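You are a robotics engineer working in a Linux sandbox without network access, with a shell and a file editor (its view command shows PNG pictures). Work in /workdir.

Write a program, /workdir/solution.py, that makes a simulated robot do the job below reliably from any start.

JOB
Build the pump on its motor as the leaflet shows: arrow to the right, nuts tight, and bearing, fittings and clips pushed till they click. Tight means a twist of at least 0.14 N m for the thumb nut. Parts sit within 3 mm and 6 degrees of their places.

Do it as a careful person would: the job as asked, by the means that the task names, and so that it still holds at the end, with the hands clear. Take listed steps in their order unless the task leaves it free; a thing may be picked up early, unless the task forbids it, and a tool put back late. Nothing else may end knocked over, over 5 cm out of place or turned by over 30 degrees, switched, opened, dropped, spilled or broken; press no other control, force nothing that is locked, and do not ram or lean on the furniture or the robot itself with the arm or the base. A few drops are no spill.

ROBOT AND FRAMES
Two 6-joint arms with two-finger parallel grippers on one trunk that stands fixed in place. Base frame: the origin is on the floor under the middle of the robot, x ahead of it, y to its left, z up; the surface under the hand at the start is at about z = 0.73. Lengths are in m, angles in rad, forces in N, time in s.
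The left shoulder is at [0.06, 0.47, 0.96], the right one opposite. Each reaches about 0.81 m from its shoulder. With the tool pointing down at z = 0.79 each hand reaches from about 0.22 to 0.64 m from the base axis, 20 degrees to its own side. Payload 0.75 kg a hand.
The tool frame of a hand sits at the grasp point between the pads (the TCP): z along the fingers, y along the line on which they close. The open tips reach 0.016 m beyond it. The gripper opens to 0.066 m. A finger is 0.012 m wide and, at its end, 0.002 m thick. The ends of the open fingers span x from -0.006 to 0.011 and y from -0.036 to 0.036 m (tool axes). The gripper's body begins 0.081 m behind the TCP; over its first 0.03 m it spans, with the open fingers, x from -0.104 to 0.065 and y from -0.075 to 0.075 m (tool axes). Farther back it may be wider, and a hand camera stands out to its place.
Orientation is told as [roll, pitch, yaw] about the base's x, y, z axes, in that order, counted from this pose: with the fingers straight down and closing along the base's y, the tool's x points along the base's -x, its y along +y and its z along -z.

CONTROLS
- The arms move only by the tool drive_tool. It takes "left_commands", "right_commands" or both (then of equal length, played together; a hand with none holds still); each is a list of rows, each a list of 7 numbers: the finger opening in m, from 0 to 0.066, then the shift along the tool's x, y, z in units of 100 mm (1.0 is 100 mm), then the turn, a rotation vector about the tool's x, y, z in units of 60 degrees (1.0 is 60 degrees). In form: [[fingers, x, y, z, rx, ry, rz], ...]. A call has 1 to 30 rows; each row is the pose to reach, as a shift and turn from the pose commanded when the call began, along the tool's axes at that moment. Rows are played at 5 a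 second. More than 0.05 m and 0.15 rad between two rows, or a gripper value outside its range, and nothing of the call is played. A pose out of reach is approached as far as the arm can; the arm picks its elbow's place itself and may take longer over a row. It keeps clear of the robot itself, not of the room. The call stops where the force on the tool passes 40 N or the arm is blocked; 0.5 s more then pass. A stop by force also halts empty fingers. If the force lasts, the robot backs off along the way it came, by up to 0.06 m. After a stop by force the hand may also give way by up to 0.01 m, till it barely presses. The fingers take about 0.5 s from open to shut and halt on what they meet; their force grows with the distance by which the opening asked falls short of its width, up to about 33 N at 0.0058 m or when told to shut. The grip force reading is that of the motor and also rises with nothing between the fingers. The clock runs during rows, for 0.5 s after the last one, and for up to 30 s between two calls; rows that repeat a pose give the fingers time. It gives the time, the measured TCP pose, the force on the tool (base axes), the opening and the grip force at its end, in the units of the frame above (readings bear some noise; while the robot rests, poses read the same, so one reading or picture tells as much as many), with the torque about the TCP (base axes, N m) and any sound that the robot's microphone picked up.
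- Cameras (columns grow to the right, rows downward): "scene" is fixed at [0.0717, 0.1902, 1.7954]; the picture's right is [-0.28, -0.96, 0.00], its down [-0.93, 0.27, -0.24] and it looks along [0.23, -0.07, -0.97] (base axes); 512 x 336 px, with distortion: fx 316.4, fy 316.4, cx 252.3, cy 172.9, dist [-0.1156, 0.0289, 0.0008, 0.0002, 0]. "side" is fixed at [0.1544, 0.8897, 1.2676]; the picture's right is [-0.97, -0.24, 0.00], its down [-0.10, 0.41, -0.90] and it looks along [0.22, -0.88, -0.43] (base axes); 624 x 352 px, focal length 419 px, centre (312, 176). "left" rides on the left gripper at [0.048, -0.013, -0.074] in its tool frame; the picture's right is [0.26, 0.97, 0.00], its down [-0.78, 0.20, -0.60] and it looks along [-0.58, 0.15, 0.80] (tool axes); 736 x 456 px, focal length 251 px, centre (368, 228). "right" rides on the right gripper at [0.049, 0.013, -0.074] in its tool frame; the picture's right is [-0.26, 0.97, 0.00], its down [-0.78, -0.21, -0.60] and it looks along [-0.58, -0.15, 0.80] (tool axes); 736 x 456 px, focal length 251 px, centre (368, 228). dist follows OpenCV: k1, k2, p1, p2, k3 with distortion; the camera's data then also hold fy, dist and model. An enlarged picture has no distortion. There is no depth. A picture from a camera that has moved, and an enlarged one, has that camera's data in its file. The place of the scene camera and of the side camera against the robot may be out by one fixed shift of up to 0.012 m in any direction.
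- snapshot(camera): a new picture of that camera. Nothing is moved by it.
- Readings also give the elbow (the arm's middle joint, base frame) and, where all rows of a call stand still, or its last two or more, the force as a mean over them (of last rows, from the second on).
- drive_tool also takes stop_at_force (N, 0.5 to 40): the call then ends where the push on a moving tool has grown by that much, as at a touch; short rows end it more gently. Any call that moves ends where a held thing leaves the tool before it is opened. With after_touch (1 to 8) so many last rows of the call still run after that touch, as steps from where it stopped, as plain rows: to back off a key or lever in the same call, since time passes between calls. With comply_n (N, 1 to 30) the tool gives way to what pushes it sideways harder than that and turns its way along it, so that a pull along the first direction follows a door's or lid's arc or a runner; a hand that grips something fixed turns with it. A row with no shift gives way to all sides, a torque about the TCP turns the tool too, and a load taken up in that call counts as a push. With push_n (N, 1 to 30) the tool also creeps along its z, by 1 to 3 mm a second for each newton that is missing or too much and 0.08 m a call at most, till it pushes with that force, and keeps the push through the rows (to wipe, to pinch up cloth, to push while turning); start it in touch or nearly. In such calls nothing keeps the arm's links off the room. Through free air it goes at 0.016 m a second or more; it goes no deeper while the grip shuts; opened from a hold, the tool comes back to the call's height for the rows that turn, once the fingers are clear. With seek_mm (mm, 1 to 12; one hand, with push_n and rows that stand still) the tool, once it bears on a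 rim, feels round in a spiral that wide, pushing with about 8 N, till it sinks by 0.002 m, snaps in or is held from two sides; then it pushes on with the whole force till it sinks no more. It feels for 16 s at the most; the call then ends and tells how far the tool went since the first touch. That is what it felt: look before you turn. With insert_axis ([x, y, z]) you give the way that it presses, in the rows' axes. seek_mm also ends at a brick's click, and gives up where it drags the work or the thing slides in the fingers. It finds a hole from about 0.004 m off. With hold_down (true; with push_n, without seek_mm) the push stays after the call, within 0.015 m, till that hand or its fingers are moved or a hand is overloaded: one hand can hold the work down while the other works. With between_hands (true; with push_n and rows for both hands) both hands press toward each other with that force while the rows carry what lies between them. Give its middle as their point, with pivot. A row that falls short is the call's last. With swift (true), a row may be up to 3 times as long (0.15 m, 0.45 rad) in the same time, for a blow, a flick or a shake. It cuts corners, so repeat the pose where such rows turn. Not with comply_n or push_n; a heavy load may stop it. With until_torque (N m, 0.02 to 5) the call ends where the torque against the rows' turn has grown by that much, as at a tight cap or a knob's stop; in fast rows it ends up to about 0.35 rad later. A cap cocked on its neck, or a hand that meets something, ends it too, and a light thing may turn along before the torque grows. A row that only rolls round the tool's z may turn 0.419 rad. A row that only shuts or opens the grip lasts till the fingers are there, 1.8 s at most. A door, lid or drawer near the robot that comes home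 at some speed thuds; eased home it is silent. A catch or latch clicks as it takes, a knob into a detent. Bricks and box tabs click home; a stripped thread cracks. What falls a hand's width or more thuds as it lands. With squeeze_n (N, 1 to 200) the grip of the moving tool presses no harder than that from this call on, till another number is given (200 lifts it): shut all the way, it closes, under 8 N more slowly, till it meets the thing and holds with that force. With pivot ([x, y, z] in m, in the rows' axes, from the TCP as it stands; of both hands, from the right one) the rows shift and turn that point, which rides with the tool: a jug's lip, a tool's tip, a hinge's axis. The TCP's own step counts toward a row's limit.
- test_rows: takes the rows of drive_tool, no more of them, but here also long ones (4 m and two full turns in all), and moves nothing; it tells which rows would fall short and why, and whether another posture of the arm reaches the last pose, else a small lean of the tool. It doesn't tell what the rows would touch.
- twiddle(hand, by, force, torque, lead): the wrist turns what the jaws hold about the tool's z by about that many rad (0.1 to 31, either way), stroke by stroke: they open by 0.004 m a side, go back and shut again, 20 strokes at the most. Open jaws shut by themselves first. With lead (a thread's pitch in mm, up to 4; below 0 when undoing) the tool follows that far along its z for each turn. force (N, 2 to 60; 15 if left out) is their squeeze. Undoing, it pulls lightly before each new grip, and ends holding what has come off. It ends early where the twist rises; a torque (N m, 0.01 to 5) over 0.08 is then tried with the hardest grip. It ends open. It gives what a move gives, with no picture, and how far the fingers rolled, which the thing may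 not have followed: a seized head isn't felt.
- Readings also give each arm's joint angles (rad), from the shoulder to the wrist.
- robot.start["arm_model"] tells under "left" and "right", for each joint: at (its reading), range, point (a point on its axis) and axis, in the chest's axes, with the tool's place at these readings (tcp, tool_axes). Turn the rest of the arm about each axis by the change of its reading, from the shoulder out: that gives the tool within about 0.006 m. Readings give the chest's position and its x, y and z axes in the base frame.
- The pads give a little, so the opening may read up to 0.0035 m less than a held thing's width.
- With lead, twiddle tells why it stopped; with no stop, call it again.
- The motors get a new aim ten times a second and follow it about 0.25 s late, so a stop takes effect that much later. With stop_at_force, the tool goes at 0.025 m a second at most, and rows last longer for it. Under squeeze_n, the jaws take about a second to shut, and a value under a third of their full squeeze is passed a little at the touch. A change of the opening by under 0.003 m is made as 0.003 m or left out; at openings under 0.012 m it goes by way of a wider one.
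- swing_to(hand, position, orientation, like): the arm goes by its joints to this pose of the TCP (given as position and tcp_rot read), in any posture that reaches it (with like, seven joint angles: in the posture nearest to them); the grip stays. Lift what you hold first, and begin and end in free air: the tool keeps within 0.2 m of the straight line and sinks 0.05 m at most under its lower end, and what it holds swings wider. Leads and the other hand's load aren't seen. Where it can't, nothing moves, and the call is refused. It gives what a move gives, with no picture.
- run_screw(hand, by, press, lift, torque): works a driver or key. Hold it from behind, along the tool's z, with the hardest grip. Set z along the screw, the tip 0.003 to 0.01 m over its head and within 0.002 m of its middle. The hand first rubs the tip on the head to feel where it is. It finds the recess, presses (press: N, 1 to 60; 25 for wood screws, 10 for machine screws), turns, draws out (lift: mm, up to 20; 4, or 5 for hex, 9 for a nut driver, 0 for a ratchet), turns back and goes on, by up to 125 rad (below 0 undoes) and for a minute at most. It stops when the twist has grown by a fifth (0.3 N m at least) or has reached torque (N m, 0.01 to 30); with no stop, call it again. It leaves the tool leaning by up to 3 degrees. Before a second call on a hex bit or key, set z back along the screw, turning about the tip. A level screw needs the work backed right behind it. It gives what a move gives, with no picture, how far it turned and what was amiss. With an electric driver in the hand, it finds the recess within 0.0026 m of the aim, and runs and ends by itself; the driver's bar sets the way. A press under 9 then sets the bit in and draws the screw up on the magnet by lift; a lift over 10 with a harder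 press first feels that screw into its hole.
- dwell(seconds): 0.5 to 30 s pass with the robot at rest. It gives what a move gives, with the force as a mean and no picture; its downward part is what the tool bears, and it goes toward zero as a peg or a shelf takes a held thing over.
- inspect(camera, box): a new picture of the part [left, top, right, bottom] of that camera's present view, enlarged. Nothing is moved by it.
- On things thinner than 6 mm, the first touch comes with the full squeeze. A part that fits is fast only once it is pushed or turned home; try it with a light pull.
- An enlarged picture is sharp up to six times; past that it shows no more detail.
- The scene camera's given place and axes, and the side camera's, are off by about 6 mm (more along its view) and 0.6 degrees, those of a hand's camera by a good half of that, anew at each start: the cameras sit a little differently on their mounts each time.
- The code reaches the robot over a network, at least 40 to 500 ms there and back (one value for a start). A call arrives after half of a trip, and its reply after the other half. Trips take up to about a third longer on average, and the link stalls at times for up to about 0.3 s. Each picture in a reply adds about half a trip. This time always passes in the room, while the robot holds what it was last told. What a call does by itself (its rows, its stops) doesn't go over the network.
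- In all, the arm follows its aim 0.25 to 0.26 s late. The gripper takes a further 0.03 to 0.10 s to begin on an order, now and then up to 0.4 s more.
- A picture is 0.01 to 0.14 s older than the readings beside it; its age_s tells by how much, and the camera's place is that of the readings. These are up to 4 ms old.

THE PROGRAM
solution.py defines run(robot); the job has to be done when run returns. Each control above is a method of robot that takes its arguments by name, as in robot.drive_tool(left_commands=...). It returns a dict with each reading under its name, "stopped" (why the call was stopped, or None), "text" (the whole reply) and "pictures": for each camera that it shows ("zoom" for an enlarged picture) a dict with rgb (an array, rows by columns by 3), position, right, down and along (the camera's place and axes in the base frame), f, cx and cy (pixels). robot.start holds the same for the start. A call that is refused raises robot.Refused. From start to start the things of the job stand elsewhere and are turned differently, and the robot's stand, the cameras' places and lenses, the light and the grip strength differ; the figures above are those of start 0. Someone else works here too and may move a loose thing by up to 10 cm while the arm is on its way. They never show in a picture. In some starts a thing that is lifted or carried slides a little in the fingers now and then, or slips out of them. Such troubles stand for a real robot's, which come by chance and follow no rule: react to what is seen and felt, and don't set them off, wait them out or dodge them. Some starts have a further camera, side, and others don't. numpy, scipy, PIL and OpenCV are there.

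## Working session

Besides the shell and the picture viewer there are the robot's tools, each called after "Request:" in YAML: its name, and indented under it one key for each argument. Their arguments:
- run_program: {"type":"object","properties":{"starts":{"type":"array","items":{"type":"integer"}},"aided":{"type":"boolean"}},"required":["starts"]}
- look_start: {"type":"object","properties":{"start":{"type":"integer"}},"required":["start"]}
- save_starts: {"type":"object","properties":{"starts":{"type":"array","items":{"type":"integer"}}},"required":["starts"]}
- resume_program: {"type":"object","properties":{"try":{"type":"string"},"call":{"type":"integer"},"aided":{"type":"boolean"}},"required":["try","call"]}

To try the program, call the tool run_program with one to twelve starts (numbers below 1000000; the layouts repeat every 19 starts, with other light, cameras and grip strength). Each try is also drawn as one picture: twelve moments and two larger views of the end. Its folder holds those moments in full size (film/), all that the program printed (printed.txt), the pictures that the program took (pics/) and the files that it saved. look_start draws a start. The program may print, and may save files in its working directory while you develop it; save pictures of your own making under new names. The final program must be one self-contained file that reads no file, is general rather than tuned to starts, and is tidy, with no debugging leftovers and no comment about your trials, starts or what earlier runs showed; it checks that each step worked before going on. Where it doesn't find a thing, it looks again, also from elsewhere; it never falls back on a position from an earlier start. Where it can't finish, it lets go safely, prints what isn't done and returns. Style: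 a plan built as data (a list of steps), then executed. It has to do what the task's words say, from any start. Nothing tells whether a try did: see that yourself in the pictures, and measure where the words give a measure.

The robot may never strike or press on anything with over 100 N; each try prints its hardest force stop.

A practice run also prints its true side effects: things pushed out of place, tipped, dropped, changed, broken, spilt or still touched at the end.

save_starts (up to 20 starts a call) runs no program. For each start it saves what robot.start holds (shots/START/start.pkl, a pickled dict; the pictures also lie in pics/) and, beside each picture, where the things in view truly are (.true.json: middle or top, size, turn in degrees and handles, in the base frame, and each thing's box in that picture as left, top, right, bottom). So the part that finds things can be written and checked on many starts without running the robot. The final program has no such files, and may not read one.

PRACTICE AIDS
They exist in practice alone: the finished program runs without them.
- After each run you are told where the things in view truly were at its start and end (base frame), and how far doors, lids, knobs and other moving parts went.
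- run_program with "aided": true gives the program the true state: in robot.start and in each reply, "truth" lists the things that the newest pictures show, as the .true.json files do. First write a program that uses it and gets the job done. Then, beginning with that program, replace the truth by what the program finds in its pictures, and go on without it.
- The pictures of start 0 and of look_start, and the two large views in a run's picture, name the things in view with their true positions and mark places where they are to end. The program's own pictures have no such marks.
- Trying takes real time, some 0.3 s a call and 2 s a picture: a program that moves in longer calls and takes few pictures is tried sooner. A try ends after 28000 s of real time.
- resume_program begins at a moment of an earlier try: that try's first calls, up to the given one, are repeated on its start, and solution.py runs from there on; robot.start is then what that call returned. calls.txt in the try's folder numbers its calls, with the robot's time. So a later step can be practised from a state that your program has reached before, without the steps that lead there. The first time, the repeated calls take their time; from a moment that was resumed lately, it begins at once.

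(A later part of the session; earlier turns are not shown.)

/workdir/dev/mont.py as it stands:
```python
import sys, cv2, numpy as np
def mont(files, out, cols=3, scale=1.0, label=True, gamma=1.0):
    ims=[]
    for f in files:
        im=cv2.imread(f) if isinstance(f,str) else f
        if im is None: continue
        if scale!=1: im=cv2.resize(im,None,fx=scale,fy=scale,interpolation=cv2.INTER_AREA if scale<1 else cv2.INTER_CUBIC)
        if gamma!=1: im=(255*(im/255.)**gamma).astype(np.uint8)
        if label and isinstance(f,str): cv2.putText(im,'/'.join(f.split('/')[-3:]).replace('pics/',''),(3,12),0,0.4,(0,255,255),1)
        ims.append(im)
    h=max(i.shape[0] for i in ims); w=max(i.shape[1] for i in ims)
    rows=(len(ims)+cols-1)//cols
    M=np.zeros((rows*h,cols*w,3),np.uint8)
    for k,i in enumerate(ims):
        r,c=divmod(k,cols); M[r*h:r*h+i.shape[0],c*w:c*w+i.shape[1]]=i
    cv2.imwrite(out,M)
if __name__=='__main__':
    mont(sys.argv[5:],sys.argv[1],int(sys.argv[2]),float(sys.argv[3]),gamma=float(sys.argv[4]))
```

Request:
resume_program:
  try: "017_start0"
  call: 146

```text
start 0: the program ran to its end; ended at 297 s after 27 calls; force stops 0; side effects: none; picture: runs/018_start0/film.png
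truly, at the start (base frame, m): bearing housing middle [0.259, 0.318, 0.741], turned -129.0 degrees; pump diaphragm middle [0.614, 0.382, 0.735], turned 68.0 degrees; valve plate middle [0.376, 0.145, 0.736], turned -18.0 degrees; valve cartridge middle [0.248, 0.166, 0.739], turned -177.0 degrees; valve cartridge middle [0.295, 0.192, 0.739], turned 119.0 degrees; valve cartridge middle [0.541, 0.153, 0.739], turned 93.0 degrees; valve cartridge middle [0.386, -0.007, 0.736], turned -105.0 degrees; pump cover middle [0.27, -0.081, 0.745], turned -123.0 degrees; drive bearing middle [0.349, -0.015, 0.737], turned 174.0 degrees; thumb nut middle [0.363, -0.102, 0.737], turned 104.0 degrees; thumb nut middle [0.344, -0.186, 0.737], turned 27.0 degrees; thumb nut middle [0.477, -0.168, 0.737], turned -171.0 degrees; thumb nut middle [0.41, -0.11, 0.737], turned 145.0 degrees; port fitting middle [0.505, 0.257, 0.742], turned 76.0 degrees; port clip middle [0.561, -0.21, 0.737], turned 168.0 degrees; port fitting middle [0.311, -0.244, 0.742], turned 54.0 degrees
truly, at the end (base frame, m): bearing housing middle [0.259, 0.318, 0.741], turned -129.0 degrees; pump diaphragm middle [0.614, 0.382, 0.735], turned 68.0 degrees; valve plate middle [0.376, 0.145, 0.736], turned -18.0 degrees; valve cartridge middle [0.248, 0.166, 0.739], turned -177.0 degrees; valve cartridge middle [0.295, 0.192, 0.739], turned 119.0 degrees; valve cartridge middle [0.541, 0.153, 0.739], turned 93.0 degrees; valve cartridge middle [0.386, -0.007, 0.736], turned -105.0 degrees; pump cover middle [0.27, -0.081, 0.745], turned -123.0 degrees; drive bearing middle [0.46, 0.0, 0.829], turned -93.0 degrees; thumb nut middle [0.363, -0.102, 0.737], turned 104.0 degrees; thumb nut middle [0.344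, -0.186, 0.737], turned 27.0 degrees; thumb nut middle [0.477, -0.168, 0.737], turned -171.0 degrees; thumb nut middle [0.41, -0.11, 0.737], turned 145.0 degrees; port fitting middle [0.505, 0.257, 0.742], turned 76.0 degrees; port clip middle [0.561, -0.21, 0.737], turned 168.0 degrees; port fitting middle [0.311, -0.244, 0.742], turned 54.0 degrees
```

```bash
cd /workdir && cat runs/018*/out.txt | grep -v 'load\|sight' | cut -c10-440 | sed 's/  */ /g'
```

```text
 ERR [ 0.31 -0.18 16.01 0.11 0.51 0.01] F [ 0.1 -0.2 -0.6] held [-0.07 0.17 0.19 -0.37 0.37 0.23] 0.0273
 0.009 2 , 0.02] | right_opening: 0.0273 | right_finger_force: 32.6 | right_joint angles: [0.881, 0.627, 0.0, 1.484, -0.15, 0.363, 0.171] | right_elbow: [0.2031, -0.2971, 1.1681] | right joints allow a turn about the tool's z of: [2.793, -3.142] | chest position: [-0.0, -0.0002, 0.9601] | chest axes: [[1.0, 0.0, 0.0], [0.0, 1.0, 0.0], [0.0, 0.0, 1.0]]
 ERR [ 2.02 -0.09 14.09 0.22 -0.13 0.07] F [0.32 0.26 0.63] held [-0.02 0.17 0.1 -0.4 0.57 0.26] 0.0273
 0.005 3 []
 ERR [ 1.33 -0.16 8.88 0.39 -0.26 0.18] F [0.45 0.53 1.4 ] held [-0.09 0.17 0.19 -0.41 0.54 0.27] 0.0273
 0 4 []
 ERR [ 1.28 0.72 3.73 1.06 -0.71 -0.12] F [1.19 1.89 1.16] held [-0.29 0.19 0.43 -0.41 -0.26 0.26] 0.0273
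 0 8 []
 ERR [ 0.82 0.59 3.46 0.9 -0.3 -0.22] F [4.29 5.73 3.23] held [-0.34 0.2 0.44 -0.46 -0.51 0.29] 0.0273
 0 12 []
 ERR [ 1.26 1.03 1.73 3.79 -2.75 -0.56] F [5.21 5.61 6.28] held [-1.45 0.17 0.97 -0.54 -4.95 0.33] 0.0273
 0 16 []
 ERR [ 0.81 0.68 0.99 1.38 -0.37 -0.48] F [6.33 6.81 9.92] held [-1.69 0.17 0.98 -0.47 -5.9 0.27] 0.0273
 0 20 []
 ERR [ 0.94 0.64 0.69 1.31 -0.29 -0.52] F [ 7.15 8.22 13.18] held [-2. 0.16 1.01 -0.37 -6.66 0.2 ] 0.0273
 ROBOT drive_tool None [('heard', 'snap')]
 0 25 []
 ERR [ 1.1 0.63 -0.33 0.14 0.32 -0.58] F [ 6.71 7.99 16.5 ] held [-6.12 0.13 -0.19 -0.16 -6.99 0.04] 0.0269
 0 30 []
 ERR [ 1.52 0.94 -0.48 0.22 0.01 -0.42] F [11.3 12.9 23.14] held [-6.42 0.03 0.12 0.09 -7.24 -0.06] 0.0269
 ['stopped', 'text', 'clock', 'left_position', 'left_tcp_rot', 'left_wrist_force', 'left_mean force', 'left_torque', 'left_opening', 'left_finger_force', 'left_joint angles', 'left_elbow', 'right_position', 'right_tcp_rot', 'right_wrist_force', 'right_mean force', 'right_torque', 'right_opening', 'right_finger_force', 'right_joint angles', 'right_elbow', "right joints allow a turn about the tool's z of", 'chest position', 'ches
 ERR [ 1.2 0.78 -0.18 -0.44 0.6 -0.22] F [ 2.2 2.4 -2.8] held [-6.32 0.03 0.06 0.04 -6.29 -0.02] 0.0269
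 zoom 23 b
 zoom 25 b
 SAVED bearing call 173 clock None
```

```bash
cd /workdir/dev && ls ../runs/018_start0/pics | tail -8 | tr '\n' ' '; cat ../runs/018_start0/pics/$(ls ../runs/018_start0/pics | grep json | tail -2 | head -1); cat >> env.py <<'EOF'
def pic(run,n):
    f=glob.glob(f'/workdir/runs/{run}/pics/{n:03d}_*.png')[0]; d=json.load(open(f[:-3]+'json')); d['rgb']=cv2.imread(f)[:,:,::-1].copy()
    return d
EOF
grep -n 'inspect' ../runs/018_start0/calls.txt | tail -5; python3 mont.py m.png 2 1 1 ../runs/018_start0/fits/002[2-5]*
```

```text
202_zoom.json 202_zoom.png 203_zoom.json 203_zoom.png 207_zoom.json 207_zoom.png 208_zoom.json 208_zoom.png {"position": [0.3876, -0.0607, 0.9689], "right": [-0.5641, 0.8167, 0.1211], "down": [0.385, 0.1305, 0.9136], "along": [0.7305, 0.5619, -0.3881], "f": 537.7, "cx": 424.9, "cy": 489.2, "age_s": 0.025}166:166 286.6 s inspect
168:168 289.1 s inspect
169:169 289.7 s inspect
172:172 296.3 s inspect
173:173 297.0 s inspect
```

View /workdir/dev/m.png

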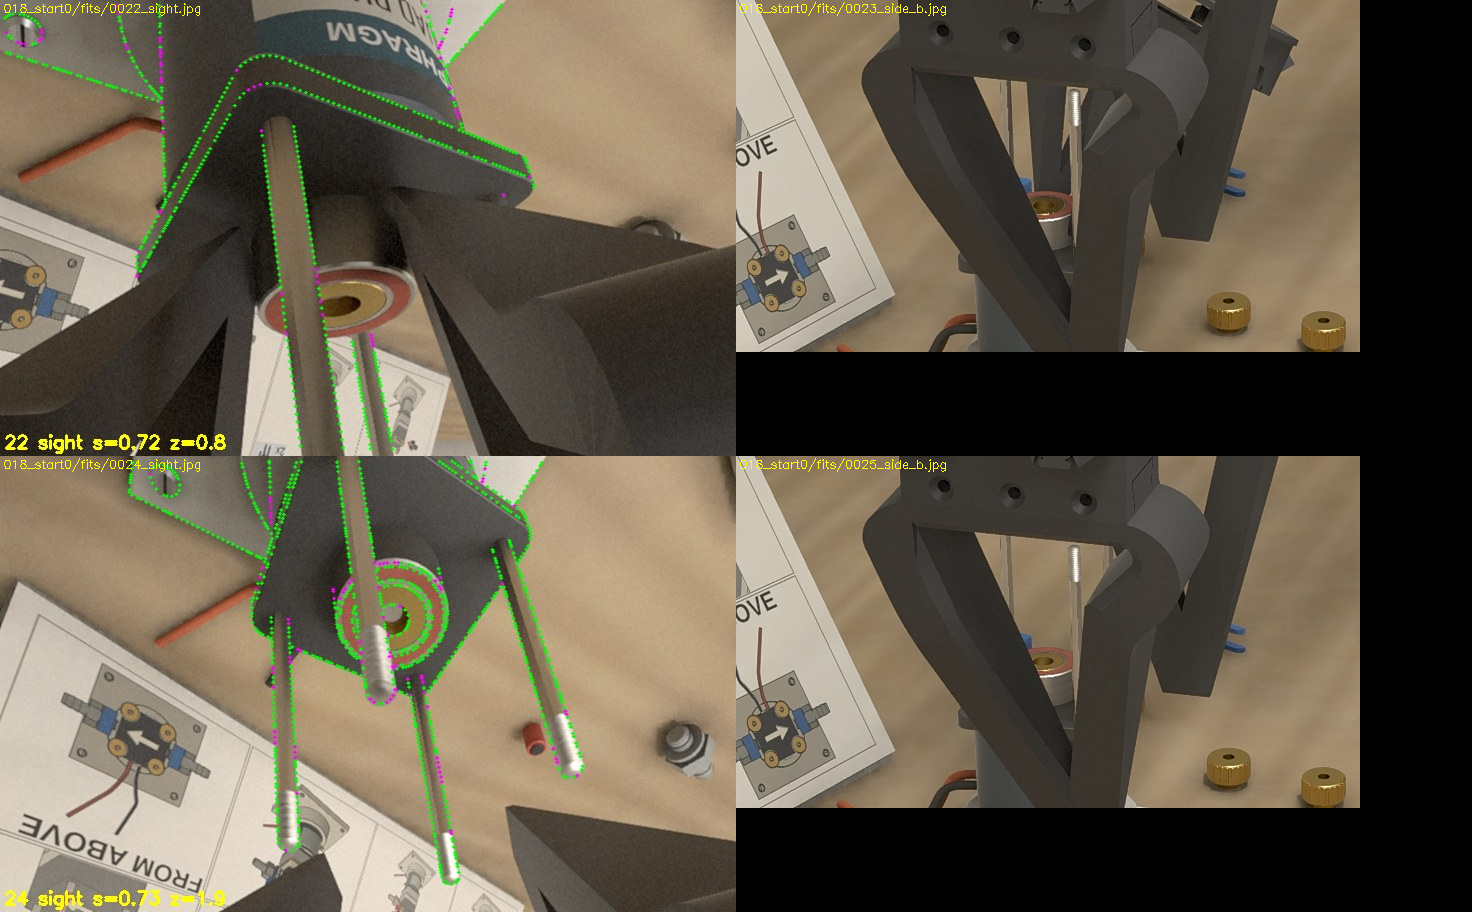

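```bash
cd /workdir; wc -l src/*.py dev/hook.py; cat src/a_head.py src/b_geom.py src/c_shape.py src/d_view.py
```

```text
   22 src/a_head.py
   92 src/b_geom.py
  147 src/c_shape.py
  192 src/d_view.py
  107 src/e_models.py
   64 src/f_kin.py
   88 src/f_parts.py
  207 src/g_arm.py
   99 src/h_sight.py
  183 src/i_bench.py
  157 src/j_route.py
  144 src/k_work.py
   84 dev/hook.py
 1586 total
"""Builds the quad pump on its motor.

The arms' readings are too rough for the fits of the job, so every grasp and every joint is
steered by sight: edge models of the parts are fitted to the hand cameras' pictures.
"""
import itertools

import cv2
import numpy as np
from scipy.spatial import ConvexHull, cKDTree
from scipy.spatial.transform import Rotation

MM = 0.001
DEG = np.pi / 180
X, Y, Z = np.eye(3)
HANDS = ("left", "right")
TABLE = 0.73
MOTOR_FOOT = TABLE + 0.002


class Setback(Exception):
    """Something didn't go as meant; the step may be tried again."""
# ---------------------------------------------------------------- frames


def unit(v):
    v = np.asarray(v, float)
    return v / np.maximum(np.linalg.norm(v, axis=-1, keepdims=True), 1e-12)


def norm(v):
    return float(np.linalg.norm(v))


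def wrap(angle):
    return (angle + np.pi) % (2 * np.pi) - np.pi


def rot(vector):
    return cv2.Rodrigues(np.asarray(vector, float))[0]


def rotvec(matrix):
    return Rotation.from_matrix(matrix[:3, :3]).as_rotvec()


def frame(rotation=None, origin=(0, 0, 0)):
    pose = np.eye(4)
    if rotation is not None:
        pose[:3, :3] = rotation[:3, :3]
    pose[:3, 3] = origin
    return pose


def shift(x=0.0, y=0.0, z=0.0):
    return frame(None, (x, y, z))


def turn(vector):
    return frame(rot(vector))


def inv(pose):
    return frame(pose[:3, :3].T, -pose[:3, :3].T @ pose[:3, 3])


def apply(pose, points):
    return np.asarray(points, float) @ pose[:3, :3].T + pose[:3, 3]


def moved(pose, step):
    """The pose shifted by step[:3] and turned about its origin by step[3:], in the outer axes."""
    step = np.concatenate([step, np.zeros(6 - len(step))])
    return frame(rot(step[3:]) @ pose[:3, :3], pose[:3, 3] + step[:3])


def gap(pose, start):
    """The step that moves start to pose."""
    return np.concatenate([pose[:3, 3] - start[:3, 3], rotvec(pose[:3, :3] @ start[:3, :3].T)])


def blend(start, end, share):
    return moved(start, share * gap(end, start))


def align(a, b):
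    """The smallest turn that takes direction a to direction b."""
    axis = np.cross(a, b)
    if norm(axis) < 1e-9 and np.dot(a, b) < 0:
        return rot(np.pi * unit(np.cross(a, X if abs(a[0]) < 0.9 * norm(a) else Y)))
    return rot(unit(axis) * np.arctan2(norm(axis), np.dot(a, b)))


def angle_between(a, b):
    return float(np.arctan2(norm(np.cross(a, b)), np.dot(a, b)))


def heading(v):
    return float(np.arctan2(v[1], v[0]))


def cross_matrix(v):
    return np.array([[0, -v[2], v[1]], [v[2], 0, -v[0]], [-v[1], v[0], 0]])


def spread(shifts, turns, axes=None, lever=None):
    """Covariance of a step, from deviations along the given axes; the turns act through a lever."""
    sigma = np.concatenate([np.broadcast_to(shifts, 3), np.broadcast_to(turns, 3)])
    root = np.diag(sigma)
    if axes is not None:
        root = np.kron(np.eye(2), axes[:3, :3]) @ root
    if lever is not None:
        root[:3] -= cross_matrix(lever) @ root[3:]
    return root @ root.T
# ---------------------------------------------------------------- edge models


def circle(radius, count, centre=(0, 0), phase=0.0):
    angle = phase + np.arange(count) * 2 * np.pi / count
    return np.column_stack([np.cos(angle), np.sin(angle)]) * radius + centre


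def corners(half):
    return [(half, half), (-half, half), (-half, -half), (half, -half)]


class Shape:
    """Sharp edges, round outlines and convex solids of a thing. Built in mm, kept in m."""

    def __init__(self):
        self.points, self.tangents = np.zeros((0, 3)), np.zeros((0, 3))
        self.cones, self.balls, self.solids, self.hulls = [], [], [], []

    def edge(self, points, tangents):
        self.points = np.vstack([self.points, np.asarray(points) * MM])
        self.tangents = np.vstack([self.tangents, unit(tangents)])
        return self

    def line(self, a, b):
        a, b = np.asarray(a, float), np.asarray(b, float)
        count = max(2, int(norm(b - a) / 0.9 + 0.37))
        share = (np.arange(count)[:, None] + 1) / (count + 1)
        return self.edge(a + share * (b - a), np.tile(b - a, (count, 1)))

    def loop(self, polygon, z):
        for a, b in zip(polygon, [*polygon[1:], polygon[0]]):
            self.line((*a, z), (*b, z))
        return self

    def ring(self, radius, z, centre=(0, 0), keep=None):
        rim = circle(1.0, max(16, 4 * int(radius * 1.8 + 0.37)), phase=0.05)
        rim = rim if keep is None else rim[keep(rim)]
        return self.edge(np.column_stack([rim * radius + centre, np.full(len(rim), z)]),
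                         np.column_stack([-rim[:, 1], rim[:, 0], np.zeros(len(rim))]))

    def solid(self, points):
        points = np.asarray(points, float) * MM
        planes = ConvexHull(points).equations
        self.solids.append(planes[np.unique(planes.round(5), axis=0, return_index=True)[1]])
        self.hulls.append(points)
        return self

    def block(self, polygon, low, high):
        return self.solid([(*p, z) for p in polygon for z in (low, high)])

    def prism(self, polygon, low, high):
        for p in polygon:
            self.line((*p, low), (*p, high))
        return self.loop(polygon, low).loop(polygon, high).block(polygon, low, high)

    def flank(self, r0, z0, r1, z1, centre=(0, 0)):
        self.cones.append((shift(*np.multiply((*centre, z0), MM)), r0 * MM, r1 * MM, (z1 - z0) * MM))
        return self

    def drum(self, r0, z0, r1, z1, centre=(0, 0), rims=(True, True)):
        ends = ((r0, z0), (r1, z1))
        for (r, z), drawn in zip(ends, rims):
            if drawn:
                self.ring(r, z, centre)
        sides = 12 if r0 < 3 else 24
        self.solid([(*p, z) for r, z in ends for p in circle(r, sides, centre)])
        return self.flank(r0, z0, r1, z1, centre)

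    def ball(self, radius, centre):
        self.balls.append((np.multiply(centre, MM), radius * MM))
        return self

    def slab(self, half, radius, low, high, rims=(True, True)):
        """A square plate with round corners."""
        inner = half - radius
        for z in itertools.compress((low, high), rims):
            for s in (-half, half):
                self.line((-inner, s, z), (inner, s, z)).line((s, -inner, z), (s, inner, z))
            for c in corners(inner):
                self.ring(radius, z, c, lambda rim: np.all(rim * c > 0, axis=1))
        for c in corners(inner):
            self.flank(radius, low, radius, high, c)
        return self.block([p for c in corners(inner) for p in circle(radius, 12, c)], low, high)

    def add(self, other, pose=np.eye(4), edges=True):
        if edges:
            self.points = np.vstack([self.points, apply(pose, other.points)])
            self.tangents = np.vstack([self.tangents, other.tangents @ pose[:3, :3].T])
            self.cones += [(pose @ cone[0], *cone[1:]) for cone in other.cones]
            self.balls += [(apply(pose, centre), radius) for centre, radius in other.balls]
        self.solids += [planes @ inv(pose) for planes in other.solids]
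        self.hulls += [apply(pose, hull) for hull in other.hulls]
        return self

    def outline(self, eye):
        """Points and tangents of the edges and of the round outlines as they lie for this eye."""
        points, tangents = [self.points], [self.tangents]
        for pose, r0, r1, length in self.cones:
            local = apply(inv(pose), eye)
            cosine = (r0 - (r0 - r1) / length * local[2]) / max(norm(local[:2]), 1e-9)
            count = max(1, int(length / 0.9 / MM + 0.37))
            share = (np.arange(count)[:, None] + 0.5) / count
            for side in (-1, 1):
                angle = heading(local) + side * np.arccos(np.clip(cosine, -1, 1))
                out = np.array([np.cos(angle), np.sin(angle), 0]) * (abs(cosine) < 0.95)
                along = (r1 - r0) * out + length * Z
                points.append(apply(pose, r0 * out + share * along))
                tangents.append(np.tile(pose[:3, :3] @ unit(along), (count, 1)))
        for centre, radius in self.balls:
            axes, rim = align(Z, eye - centre)[:, :2], circle(1.0, 20)
            points.append(centre + radius * rim @ axes.T)
            tangents.append(rim[:, ::-1] * (-1, 1) @ axes.T)
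        return np.vstack(points), np.vstack(tangents)

    def hides(self, points, eye, grown):
        """Which of the points lie behind or in a solid that is grown by so much."""
        hidden = np.zeros(len(points), bool)
        rays = eye - points
        for planes, hull in zip(self.solids, self.hulls):
            centre = hull.mean(axis=0)
            size = np.linalg.norm(hull - centre, axis=1).max() + 2 * abs(grown)
            near = np.flatnonzero(~hidden & (np.linalg.norm(np.cross(centre - points, unit(rays)), axis=1) < size))
            rate = rays[near] @ planes[:, :3].T + 1e-12
            meet = (grown - planes[:, 3] - points[near] @ planes[:, :3].T) / rate
            enter = np.where(rate < 0, meet, 0).max(axis=1, initial=0)
            leave = np.where(rate > 0, meet, 1).min(axis=1, initial=1)
            hidden[near] = enter < leave
        return hidden

    def clearance(self, points):
        """About how far the nearest of the points is from the solids."""
        return min(float((p[:, :3] @ points.T + p[:, 3:]).max(axis=0).min(initial=1)) for p in self.solids)

    def vertices(self):
        return np.vstack(self.hulls)

    def cloud(self, spacing):
        """Points spread over the solids' faces, corners first."""
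        points = list(self.hulls)
        for hull in self.hulls:
            for triangle in hull[ConvexHull(hull).simplices]:
                count = int(np.ptp(triangle, axis=0).max() / spacing * 1.5) + 1
                a, b = np.triu_indices(count + 1)
                points.append(np.column_stack([a, b - a, count - b]) @ triangle / count)
        points = np.vstack(points)
        return points[np.unique(np.floor(points / spacing) @ (1, 2 ** 12, 2 ** 24), return_index=True)[1]]
# ---------------------------------------------------------------- pictures and model fitting

BINS = 12


class View:
    """A picture without distortion, and its camera's pose in some frame."""

    def __init__(self, picture, pose=None):
        self.rgb = np.asarray(picture["rgb"])
        self.f, self.centre = picture["f"], np.array([picture["cx"], picture["cy"]]) - 0.5
        self.size = np.array(self.rgb.shape[1::-1])
        axes = np.array([picture["right"], picture["down"], picture["along"]]).T
        self.pose = frame(Rotation.from_matrix(axes).as_matrix(), picture["position"]) if pose is None else pose
        self.cache = {}

    def placed(self, pose):
        view = object.__new__(View)
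        view.__dict__.update(self.__dict__, pose=pose)
        return view

    def project(self, points):
        local = apply(inv(self.pose), points)
        depth = np.maximum(local[..., 2:], 1e-4)
        return self.centre + self.f * local[..., :2] / depth, depth[..., 0]

    def rays(self, pixels):
        flat = (np.asarray(pixels, float) - self.centre) / self.f
        return np.concatenate([flat, np.ones_like(flat[..., :1])], axis=-1) @ self.pose[:3, :3].T

    def on_plane(self, pixels, z):
        rays = self.rays(pixels)
        return self.pose[:3, 3] + rays * (z - self.pose[2, 3]) / np.minimum(rays[..., 2:], -1e-6)

    def holds(self, pixels, border=3):
        return np.all((pixels > border) & (pixels < self.size - 1 - border), axis=-1)

    def smooth(self):
        if "smooth" not in self.cache:
            self.cache["smooth"] = cv2.GaussianBlur(self.rgb.astype(np.float32), (0, 0), 1.0)
        return self.cache["smooth"]

    def colours(self, points):
        return sample(self.smooth(), self.project(points)[0][None])[0]

    def slopes(self):
        """The picture's slopes along columns and rows, in units of its grain."""
        if "slopes" not in self.cache:
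            mix = np.array([[1, 1, 1], [1.5, -1.5, 0], [0.75, 0.75, -1.5]], np.float32)
            image = np.sqrt(self.smooth() + 12) @ mix.T
            pair = [cv2.Sobel(image, cv2.CV_32F, *order, ksize=3) for order in ((1, 0), (0, 1))]
            grain = np.quantile(np.sqrt((pair[0] ** 2 + pair[1] ** 2).sum(axis=2))[::3, ::3], 0.4)
            self.cache["slopes"] = [slope / max(float(grain), 0.4) for slope in pair]
        return self.cache["slopes"]

    def responses(self, cell):
        """For each direction a coarse map of how clearly an edge runs across it nearby."""
        if cell not in self.cache:
            gx, gy = self.slopes()
            xx, yy, xy = (cv2.blur((a * b).sum(axis=2), (3, 3)) for a, b in ((gx, gx), (gy, gy), (gx, gy)))
            strength = np.sqrt(np.hypot(xx - yy, 2 * xy))
            clear = (strength ** 2 / (strength ** 2 + 16)).astype(np.float32)
            direction = 0.5 * np.arctan2(2 * xy, xx - yy)
            maps = []
            for k in range(BINS):
                facing = np.clip((np.cos(2 * (direction - k * np.pi / BINS)) - 0.7) / 0.25, 0, 1)
                near = cv2.dilate((clear * facing).astype(np.float32), np.ones((cell | 1, cell | 1)))
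                near = cv2.GaussianBlur(near, (0, 0), 0.45 * cell)
                maps.append(near[cell // 2::cell, cell // 2::cell])
            maps = np.array(maps)
            self.cache[cell] = maps - 0.5 * cv2.blur(maps.mean(axis=0), (5, 5))
        return self.cache[cell]


def sample(image, pixels):
    return cv2.remap(image, pixels.astype(np.float32), None, cv2.INTER_LINEAR, borderMode=cv2.BORDER_REPLICATE)


class Trace:
    """The model's edge points that a view should show, and the picture's edges beside them."""

    def __init__(self, shape, pose, view, blockers=None, spacing=5, border=4):
        eye = view.pose[:3, 3]
        own_eye = apply(inv(pose), eye)
        points, tangents = shape.outline(own_eye)
        pixels, depth = view.project(apply(pose, points))
        along = view.project(apply(pose, points + 1e-4 * tangents))[0] - pixels
        length = np.linalg.norm(along, axis=1) * depth / view.f / 1e-4
        index = np.flatnonzero(view.holds(pixels, border) & (depth > 0.01) & (length > 0.15))
        index = index[~shape.hides(points[index], own_eye, -0.06 * MM)]
        if blockers is not None:
            index = index[~blockers.hides(apply(pose, points[index]), eye, 0.8 * MM)]
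        cells = np.floor(pixels[index] / spacing) @ (1, 4096)
        index = index[np.sort(np.unique(cells, return_index=True)[1])]
        self.view, self.index, self.points = view, index, points[index]
        self.pixels, self.normals = pixels[index], unit(along[index])[:, ::-1] * (1, -1)
        self.offsets = self.strengths = np.zeros((0, 1))

    def search(self, reach):
        if not len(self.points):
            return self
        steps = np.arange(-reach - 1, reach + 2)
        nx, ny = self.normals.T[:, :, None, None]
        line = self.pixels[:, None] + steps[:, None] * self.normals[:, None]
        beside = self.normals[:, None, ::-1] * (1, -1)
        gx, gy = (sum(sample(g, line + k * beside) for k in (-2, 0, 2)) / 3 for g in self.view.slopes())
        across = np.linalg.norm(gx * nx + gy * ny, axis=2)
        askew = np.linalg.norm(gx * ny - gy * nx, axis=2)
        before, here, after = across[:, :-2], across[:, 1:-1], across[:, 2:]
        peak = (here >= before) & (here > after) & (here > 1.7) & (askew[:, 1:-1] < 0.5 * here + 0.4)
        strength = np.where(peak & self.view.holds(line[:, 1:-1], 1), here, 0)
        fine = steps[1:-1] + 0.5 * (before - after) / np.minimum(before - 2 * here + after, -1e-6)
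        best = np.argsort(-strength, axis=1)[:, :4]
        self.strengths = np.take_along_axis(strength, best, axis=1)
        self.offsets = np.take_along_axis(fine, best, axis=1)
        return self

    def misses(self, pose, scale):
        """For each point the distance in pixels to its likeliest edge, and that edge's weight."""
        pixels = self.view.project(apply(pose, self.points))[0]
        miss = self.offsets - ((pixels - self.pixels) * self.normals).sum(axis=1, keepdims=True)
        clear = self.strengths ** 2 / (self.strengths ** 2 + 9)
        rank = self.strengths / (self.strengths.max(axis=1, keepdims=True) + 1e-9)
        weight = clear * rank ** 0.3 * np.exp(-0.5 * np.minimum(miss / scale, 30) ** 2)
        best = np.arange(len(miss)), weight.argmax(axis=1)
        return miss[best], weight[best]

    def jacobian(self, pose):
        view, points = self.view, apply(pose, self.points)
        local = apply(inv(view.pose), points)
        slope = np.column_stack([self.normals, -(self.normals * local[:, :2]).sum(axis=1) / local[:, 2]])
        slope = view.f / local[:, 2:] * slope @ view.pose[:3, :3].T
        return np.hstack([slope, np.cross(points - pose[:3, 3], slope)])


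class Fit:
    """A model's pose, drawn onto the pictures' edges from a guess and held by a prior."""

    def __init__(self, shape, views, guess, prior, cov, blockers=None, reaches=(10, 5, 3)):
        self.pose, hold = guess, np.linalg.inv(cov)
        for reach in reaches:
            self.traces = [Trace(shape, self.pose, v, blockers).search(reach) for v in views]
            traces = [t for t in self.traces if len(t.points)]
            for scale in np.geomspace(0.6 * reach, max(0.25 * reach, 1.0), 5):
                info, pull = hold.copy(), hold @ gap(prior, self.pose)
                for trace in traces:
                    miss, weight = trace.misses(self.pose, scale)
                    rows = trace.jacobian(self.pose)
                    weighted = rows.T * weight / (2.0 * scale) ** 2
                    info += weighted @ rows
                    pull += weighted @ miss
                self.pose = moved(self.pose, np.linalg.solve(info, pull))
        weights = np.concatenate([t.misses(self.pose, 1.5)[1] for t in traces] + [np.zeros(0)])
        off = gap(self.pose, prior)
        self.cov, self.count = np.linalg.inv(info), len(weights)
        self.support = float(weights.sum() / (len(weights) + 8))
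        self.surprise = float(np.sqrt(off @ hold @ off))
        self.merit = self.support - 0.004 * self.surprise ** 2


def slides(shape, pose, view, reach, blockers=None, cell=4, count=3):
    """The best places for the model when it slides across the picture, as (score, pose)."""
    trace = Trace(shape, pose, view, blockers, spacing=2 * cell, border=-reach // 2)
    if len(trace.points) < 6:
        return []
    span = int(reach / cell) + 1
    pad = 2 * span + 2
    maps = np.pad(view.responses(cell), ((0, 0), (pad, pad), (pad, pad)), constant_values=0.1)
    bins = np.round(np.arctan2(*trace.normals.T[::-1]) * BINS / np.pi).astype(int) % BINS
    cells = np.round((trace.pixels - cell // 2) / cell).astype(int) + pad - span
    score = sum(maps[k, v:v + 2 * span + 1, u:u + 2 * span + 1] for k, (u, v) in zip(bins, cells))
    score = (score / (len(bins) + 4)).astype(np.float32)
    peaks = np.argwhere(score >= cv2.dilate(score, np.ones((5, 5))))
    middle, depth = view.project(apply(pose, trace.points.mean(axis=0)))
    found = []
    for v, u in sorted(peaks, key=lambda p: -score[tuple(p)])[:count]:
        slide = view.rays(middle + (np.array([u, v]) - span) * cell) - view.rays(middle)
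        found.append((float(score[v, u]), moved(pose, slide * depth)))
    return found


def locate(shape, views, guesses, cov, reach, blockers=None, tries=4, prior=None, cell=4, reaches=(16, 10, 5, 3)):
    """The best fit of the model within about `reach` metres of one of the guesses."""
    view, starts = views[0], []
    for guess in guesses:
        pixels = int(min(reach * view.f / view.project(guess[:3, 3])[1], 300)) + 4
        starts += [(*found, guess) for found in slides(shape, guess, view, pixels, blockers, cell)]
    starts.sort(key=lambda start: -start[0])
    starts = [s for s in starts[:tries] if s[0] > 0.7 * starts[0][0]] or [(0, guesses[0], guesses[0])]
    fits = [Fit(shape, views, pose, guess if prior is None else prior, cov, blockers, reaches)
            for _, pose, guess in starts]
    return max(fits, key=lambda fit: fit.merit)
```

```bash
cd /workdir; cat src/e_models.py src/f_kin.py src/f_parts.py
```

```text
# ---------------------------------------------------------------- the gripper, the motor and the parts

TIP = np.array([2.4, 0.0, 16.0]) * MM
WIDEST = 0.066
STUDS = corners(22)
BORES = circle(16, 4)


def box(x0, x1, y0, y1):
    return [(x0, y0), (x1, y0), (x1, y1), (x0, y1)]


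def finger(side):
    """One shut finger in the tool's frame: a wedge with a window, on its carriage."""
    def spot(x, z, outer=False):
        return x, side * (min(2.1 + 0.43 * (16 - z), 25) if outer else 0.14 + 0.1 * (16 - z)), z
    tip, root = [(-2.7, 16), (7.4, 16)], [(-18.1, -28), (15.8, -28)]
    shape = Shape().line(spot(*tip[0]), spot(*tip[1])).line(spot(*tip[1], True), spot(*root[1], True))
    for a, b in [*zip(tip, root), ((1.1, -1.9), (-8.0, -28)), ((1.1, -1.9), (6.3, -28))]:
        shape.line(spot(*a), spot(*b))
    heel = [(-18.1, -28), (16, -29), (26, -36), (30, -45), (27, -53), (-24, -46), (-22, -55)]
    for outline in (tip + root, heel, box(-19, 20, -76, -50)):
        shape.solid([spot(*corner, outer) for corner in outline for outer in (False, True)])
    return shape


FINGERS = {side: finger(side) for side in (-1, 1)}
PALM = (Shape().block(box(-21, 22, -75, 75), -106, -74).block(box(-35, 35, -38, 38), -235, -100)
        .block(box(-106, -30, -28, 28), -140, -92).block(box(22, 67, -27, 27), -112, -62))


def fingers(opening):
    return Shape().add(FINGERS[-1], shift(y=-opening / 2)).add(FINGERS[1], shift(y=opening / 2))


def motor_shape():
    shape = Shape().prism(box(-55, 55, -62, 62), 0, 8).drum(38, 8, 38, 32)
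    shape.drum(29.5, 32, 29.5, 85, rims=(True, False)).slab(29, 5, 85, 90)
    shape.drum(4, 90, 4, 100.2, rims=(False, True)).ring(3.2, 101)
    for stud in STUDS:
        shape.drum(2.3, 90, 2.3, 164.9, stud, rims=(False, False)).ball(2.3, (*stud, 164.9))
    for screw in box(-45, 45, -52, 52):
        shape.ring(4.5, 9, screw)
    return shape


def plate_shape(low, high, rings=()):
    shape = Shape().slab(29, 5.1, low, high)
    for radius, centres in [(3.1, STUDS), *rings]:
        for centre in centres:
            shape.ring(radius, high, centre)
    return shape


def bearing_shape():
    shape = Shape().drum(14.5, 0, 14.5, 14)
    for radius in (13.55, 10.45, 9.16, 4.29):
        shape.ring(radius, 14)
    return shape


def cartridge_shape():
    shape = Shape().drum(5.4, 0, 6, 0.6, rims=(True, False)).drum(6, 0.6, 6, 16.4)
    return shape.drum(6, 16.4, 5.4, 17, rims=(False, False)).drum(4.6, 17, 4.6, 17.7)


def cover_shape():
    arrow = [(19.2, 0), (3.7, 9.3), (3.7, 3.2), (-17.5, 3.2), (-17.5, -3.2), (3.7, -3.2), (3.7, -9.3)]
    shape = plate_shape(0, 30).loop(arrow, 30)
    port = Shape().drum(9, 29, 9, 37, rims=(True, False)).drum(11.5, 37, 11.5, 40).ring(6.6, 40)
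    for side in (-1, 1):
        shape.add(port, frame(rot(side * 90 * DEG * Y), (0, 0, 15 * MM)))
    return shape


def nut_shape():
    return Shape().drum(7, 0, 7, 5).drum(10, 5, 10, 14).ring(2.84, 14)


def fitting_shape():
    shape = Shape().drum(4.7, 0, 6.2, 1.5).drum(6.2, 1.5, 6.2, 10, rims=(False, True))
    shape.ring(6.3, 3.9).ring(6.3, 5.8).drum(11.1, 10, 11.1, 13).drum(9, 13, 9, 18)
    shape.prism(circle(13.86, 6, phase=30 * DEG), 18, 30).drum(6.1, 30, 6.1, 37)
    return shape.drum(6.9, 37, 6, 44).drum(6.9, 44, 6, 51).drum(6.4, 51, 4.9, 54)


def clip_shape():
    flat = Shape().prism(box(-14, 14, 21.6, 34), -6.5, 6.5)
    for low, high in ((3.6, 6.5), (-6.5, -3.6)):
        flat.prism(box(-14, 14, 18, 21.6), low, high)
        for s in (-1, 1):
            flat.prism([(14 * s, 0), (14 * s, 18), (9.6 * s, 18), (9.6 * s, 2.8), (11.6 * s, 0)], low, high)
    return Shape().add(flat, turn(90 * DEG * X))


def holder_shape():
    shape = Shape().prism(corners(52), 0, 6)
    for nest in corners(26):
        shape.drum(9, 6, 9, 10, nest).ring(6.6, 10, nest)
    return shape


MOTOR = motor_shape()
MOTOR_CLOUD = MOTOR.cloud(0.003)
LEAFLET_HALF, LEAFLET_SLOPE = 0.212, np.array([0.5, 0.0, 0.866])
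LEAFLET = Shape().solid([(x, y, z) for x, z in ((0, 0), (152, 263), (170, 0)) for y in (-212, 212)])
BASE_PLATE = Shape().block(box(-300, 178, -602, 602), 778, 838)
# ---------------------------------------------------------------- arm geometry

JOINTS = [0, 1, 3, 4, 5, 6]
FINGERS_DOWN = np.diag([-1.0, 1.0, -1.0])


class Linkage:
    """Waist, shoulder, elbow and a spherical wrist, from the robot's own account of them."""

    def __init__(self, model, chest):
        self.zero, self.limits, points, axes = (np.array(model[key], float)[JOINTS]
                                                for key in ("at", "range", "point", "axis"))
        self.points, self.axes = points + chest, unit(axes)
        tool_axes = Rotation.from_matrix(np.transpose(model["tool_axes"])).as_matrix()
        self.tool = frame(tool_axes, np.add(model["tcp"], chest))
        straight_wrist = self.zero * (1, 1, 1, 0, 0, 0)
        self.tool, self.points, self.axes = self.forward(straight_wrist)
        self.zero = straight_wrist
        self.shoulder = self.points[1]
        self.upper, self.fore = self.points[2] - self.shoulder, self.points[4] - self.points[2]
        self.length = norm(self.upper) + norm(self.fore)
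        self.wrist_in_tool = apply(inv(self.tool), self.points[4])

    def forward(self, angles):
        """The tool's pose, and a point and the direction of each joint's axis."""
        chain, points, axes = np.eye(4), [], []
        for point, axis, angle in zip(self.points, self.axes, angles - self.zero):
            points.append(apply(chain, point))
            axes.append(chain[:3, :3] @ axis)
            spin = rot(axis * angle)
            chain = chain @ frame(spin, point - spin @ point)
        return chain @ self.tool, np.array(points), np.array(axes)

    def jacobian(self, angles):
        tool, points, axes = self.forward(angles)
        return np.hstack([np.cross(axes, tool[:3, 3] - points), axes]).T

    def slack(self, poses):
        """How much farther the wrist could go from the shoulder."""
        wrist = poses[..., :3, :3] @ self.wrist_in_tool + poses[..., :3, 3]
        return self.length - np.linalg.norm(wrist - self.shoulder, axis=-1)

    def solve(self, poses):
        """Joint angles for each pose, with the elbow up; not a number where it is out of reach."""
        def about(axis, a, b):
            return np.arctan2(np.cross(a, b) @ axis, (a * b).sum(axis=-1) - (a @ axis) * (b @ axis))

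        def spin(axis, angle):
            cross, angle = cross_matrix(axis), np.asarray(angle)[..., None, None]
            return np.eye(3) + np.sin(angle) * cross + (1 - np.cos(angle)) * (cross @ cross)
        reach = poses[..., :3, :3] @ self.wrist_in_tool + poses[..., :3, 3] - self.shoulder
        cosine = ((reach ** 2).sum(axis=-1) - self.upper @ self.upper - self.fore @ self.fore) / (
            2 * norm(self.upper) * norm(self.fore))
        waist_axis, pitch_axis, elbow_axis, roll_axis, bend_axis, spin_axis = self.axes
        elbow = np.arccos(np.where(np.abs(cosine) < 1, cosine, np.nan)) - about(elbow_axis, self.upper, self.fore)
        waist = about(waist_axis, self.upper + self.fore, reach)
        pitch = about(pitch_axis, self.upper + spin(elbow_axis, elbow) @ self.fore,
                      (spin(waist_axis, -waist) @ reach[..., None])[..., 0])
        arm = spin(waist_axis, waist) @ spin(pitch_axis, pitch) @ spin(elbow_axis, elbow)
        basis = np.column_stack([roll_axis, bend_axis, np.cross(roll_axis, bend_axis)])
        rest = basis.T @ np.swapaxes(arm, -1, -2) @ poses[..., :3, :3] @ self.tool[:3, :3].T @ basis
        wrist = (np.arctan2(rest[..., 1, 0], -rest[..., 2, 0]), np.arccos(np.clip(rest[..., 0, 0], -1, 1)),
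                 np.arctan2(rest[..., 0, 1], rest[..., 0, 2]) * np.sign(spin_axis @ roll_axis))
        return self.zero + np.stack([waist, pitch, elbow, *wrist], axis=-1)
# ---------------------------------------------------------------- kinds of things

ROUND = 24


def spins(count):
    return np.array([turn(2 * np.pi * k / count * Z) for k in range(count)])


class Kind:
    """A model with its tint against the wood, its symmetry about z, the sides that it may
    lie on, and its pinches as (point between the fingertips, heading of the closing line, width, cost)."""

    def __init__(self, name, shape, tint, folds, downs, pinches=(), squeeze=200):
        self.name, self.shape, self.tint, self.folds, self.squeeze = name, shape, np.array(tint), folds, squeeze
        self.vertices, self.cloud = shape.vertices(), shape.cloud(0.003)
        self.middle = (self.vertices.min(axis=0) + self.vertices.max(axis=0)) / 2
        self.radius = np.linalg.norm(self.vertices - self.middle, axis=1).max()
        self.rests = [self.rest(down) for down in downs]
        self.grasps = [Grasp(*pinch, lean, flip) for pinch in pinches
                       for lean in np.arange(-180, 180, 7.5) * DEG for flip in range(1 + folds % 2)]

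    def rest(self, down):
        """The pose on a level surface through the origin, with that side down and the middle over it."""
        pose = frame(align(down, -Z))
        return moved(pose, -np.append(apply(pose, self.middle)[:2], apply(pose, self.vertices)[:, 2].min()))

    def yaws(self, rest):
        """The distinct ways to turn the resting thing about the vertical."""
        count = 24 // self.folds if abs(rest[2, 2]) > 0.9 else 24
        return spins(24)[:count]

    def settled(self, pose, ground):
        """The resting pose nearest to this one, on a surface of that height."""
        rest = max(self.rests, key=lambda rest: self.likeness(rest, pose))
        twin = max(spins(self.folds), key=lambda twin: (rest @ twin)[2, :3] @ pose[2, :3])
        level = frame(align(pose[:3, :3] @ (rest @ twin)[2, :3], Z) @ pose[:3, :3])
        return moved(level, np.append((apply(pose, self.middle) - apply(level, self.middle))[:2], ground + rest[2, 3]))

    def twin(self, pose, like):
        """The pose, turned within the kind's symmetry to be as near as can be to another."""
        relative = pose[:3, :3].T @ like[:3, :3]
        angle = np.arctan2(relative[1, 0] - relative[0, 1], relative[0, 0] + relative[1, 1])
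        pitch = 2 * np.pi / self.folds
        return pose @ turn((angle if self.folds == ROUND else round(angle / pitch) * pitch) * Z)

    def likeness(self, rest, pose):
        return ((rest @ spins(self.folds))[:, 2, :3] @ pose[2, :3]).max()

    def area(self, rest):
        return ConvexHull(apply(rest, self.vertices)[:, :2]).volume


class Grasp:
    """A way to hold a part: its pose in the tool's frame."""

    def __init__(self, point, bearing, width, cost, lean, flip):
        axes = rot((bearing - 90 + 180 * flip) * DEG * Z) @ rot(-lean * Y) @ FINGERS_DOWN
        self.pose = inv(frame(axes, np.multiply(point, MM) - axes @ TIP))
        self.width, self.cost, self.lean = width * MM, cost, lean


class Thing:
    """A thing and its pose: in the base frame on the table, in the motor's frame on the pump, and in the
    tool's frame, with its width between the fingers, in a hand."""

    def __init__(self, kind, pose, width=None):
        self.kind, self.pose, self.width = kind, pose, width

    def middle(self):
        return apply(self.pose, self.kind.middle)


GREY, BRASS = (-0.16, 0.23), (0.08, -0.42)
BEARING = Kind("bearing", bearing_shape(), (0.03, 0.06), ROUND, [-Z], [(5 * Z, 0, 29, 0), (7 * Z, 0, 29, 0.2)])
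HOUSING = Kind("bearing housing", plate_shape(0, 22, [(17.2, [(0, 0)])]), GREY, 4, [-Z], [(9 * Z, 0, 58, 0)])
DIAPHRAGM = Kind("diaphragm", plate_shape(8, 11, [(6.56, BORES), (8.63, BORES)]).drum(10, 0, 10, 8), (0.17, -0.34),
                 4, [-Z], [(6 * Z, 0, 58, 0)], squeeze=12)
VALVE_PLATE = Kind("valve plate", plate_shape(0, 12, [(6.38, BORES)]), GREY, 4, [-Z],
                   [(4.5 * Z, 0, 58, 0), (6.5 * Z, 0, 58, 0.2)])
CARTRIDGE = Kind("cartridge", cartridge_shape(), (0.45, 0.05), ROUND, [-Z, X], [(12 * Z, 0, 12, 0)])
COVER = Kind("cover", cover_shape(), GREY, 1, [-Z],
             [(14 * Z, 90, 58, 0), ((0, 17, 20), 0, 58, 3), ((0, -17, 20), 0, 58, 3)])
NUT = Kind("thumb nut", nut_shape(), BRASS, ROUND, [-Z], [(7.5 * Z, 0, 20, 0)])
FITTING = Kind("fitting", fitting_shape(), GREY, 6, [X], [(24 * Z, 0, 24, 0)])
CLIP = Kind("clip", clip_shape(), (-0.64, 0.77), 2, [Y, -Z], [(27 * Z, 0, 28, 0), (26 * Z, 90, 13, 0.3)])
HOLDER = Kind("holder", holder_shape(), (-0.33, 0.42), 4, [-Z])
KINDS = (BEARING, HOUSING, DIAPHRAGM, VALVE_PLATE, CARTRIDGE, COVER, NUT, FITTING, CLIP, HOLDER)
```

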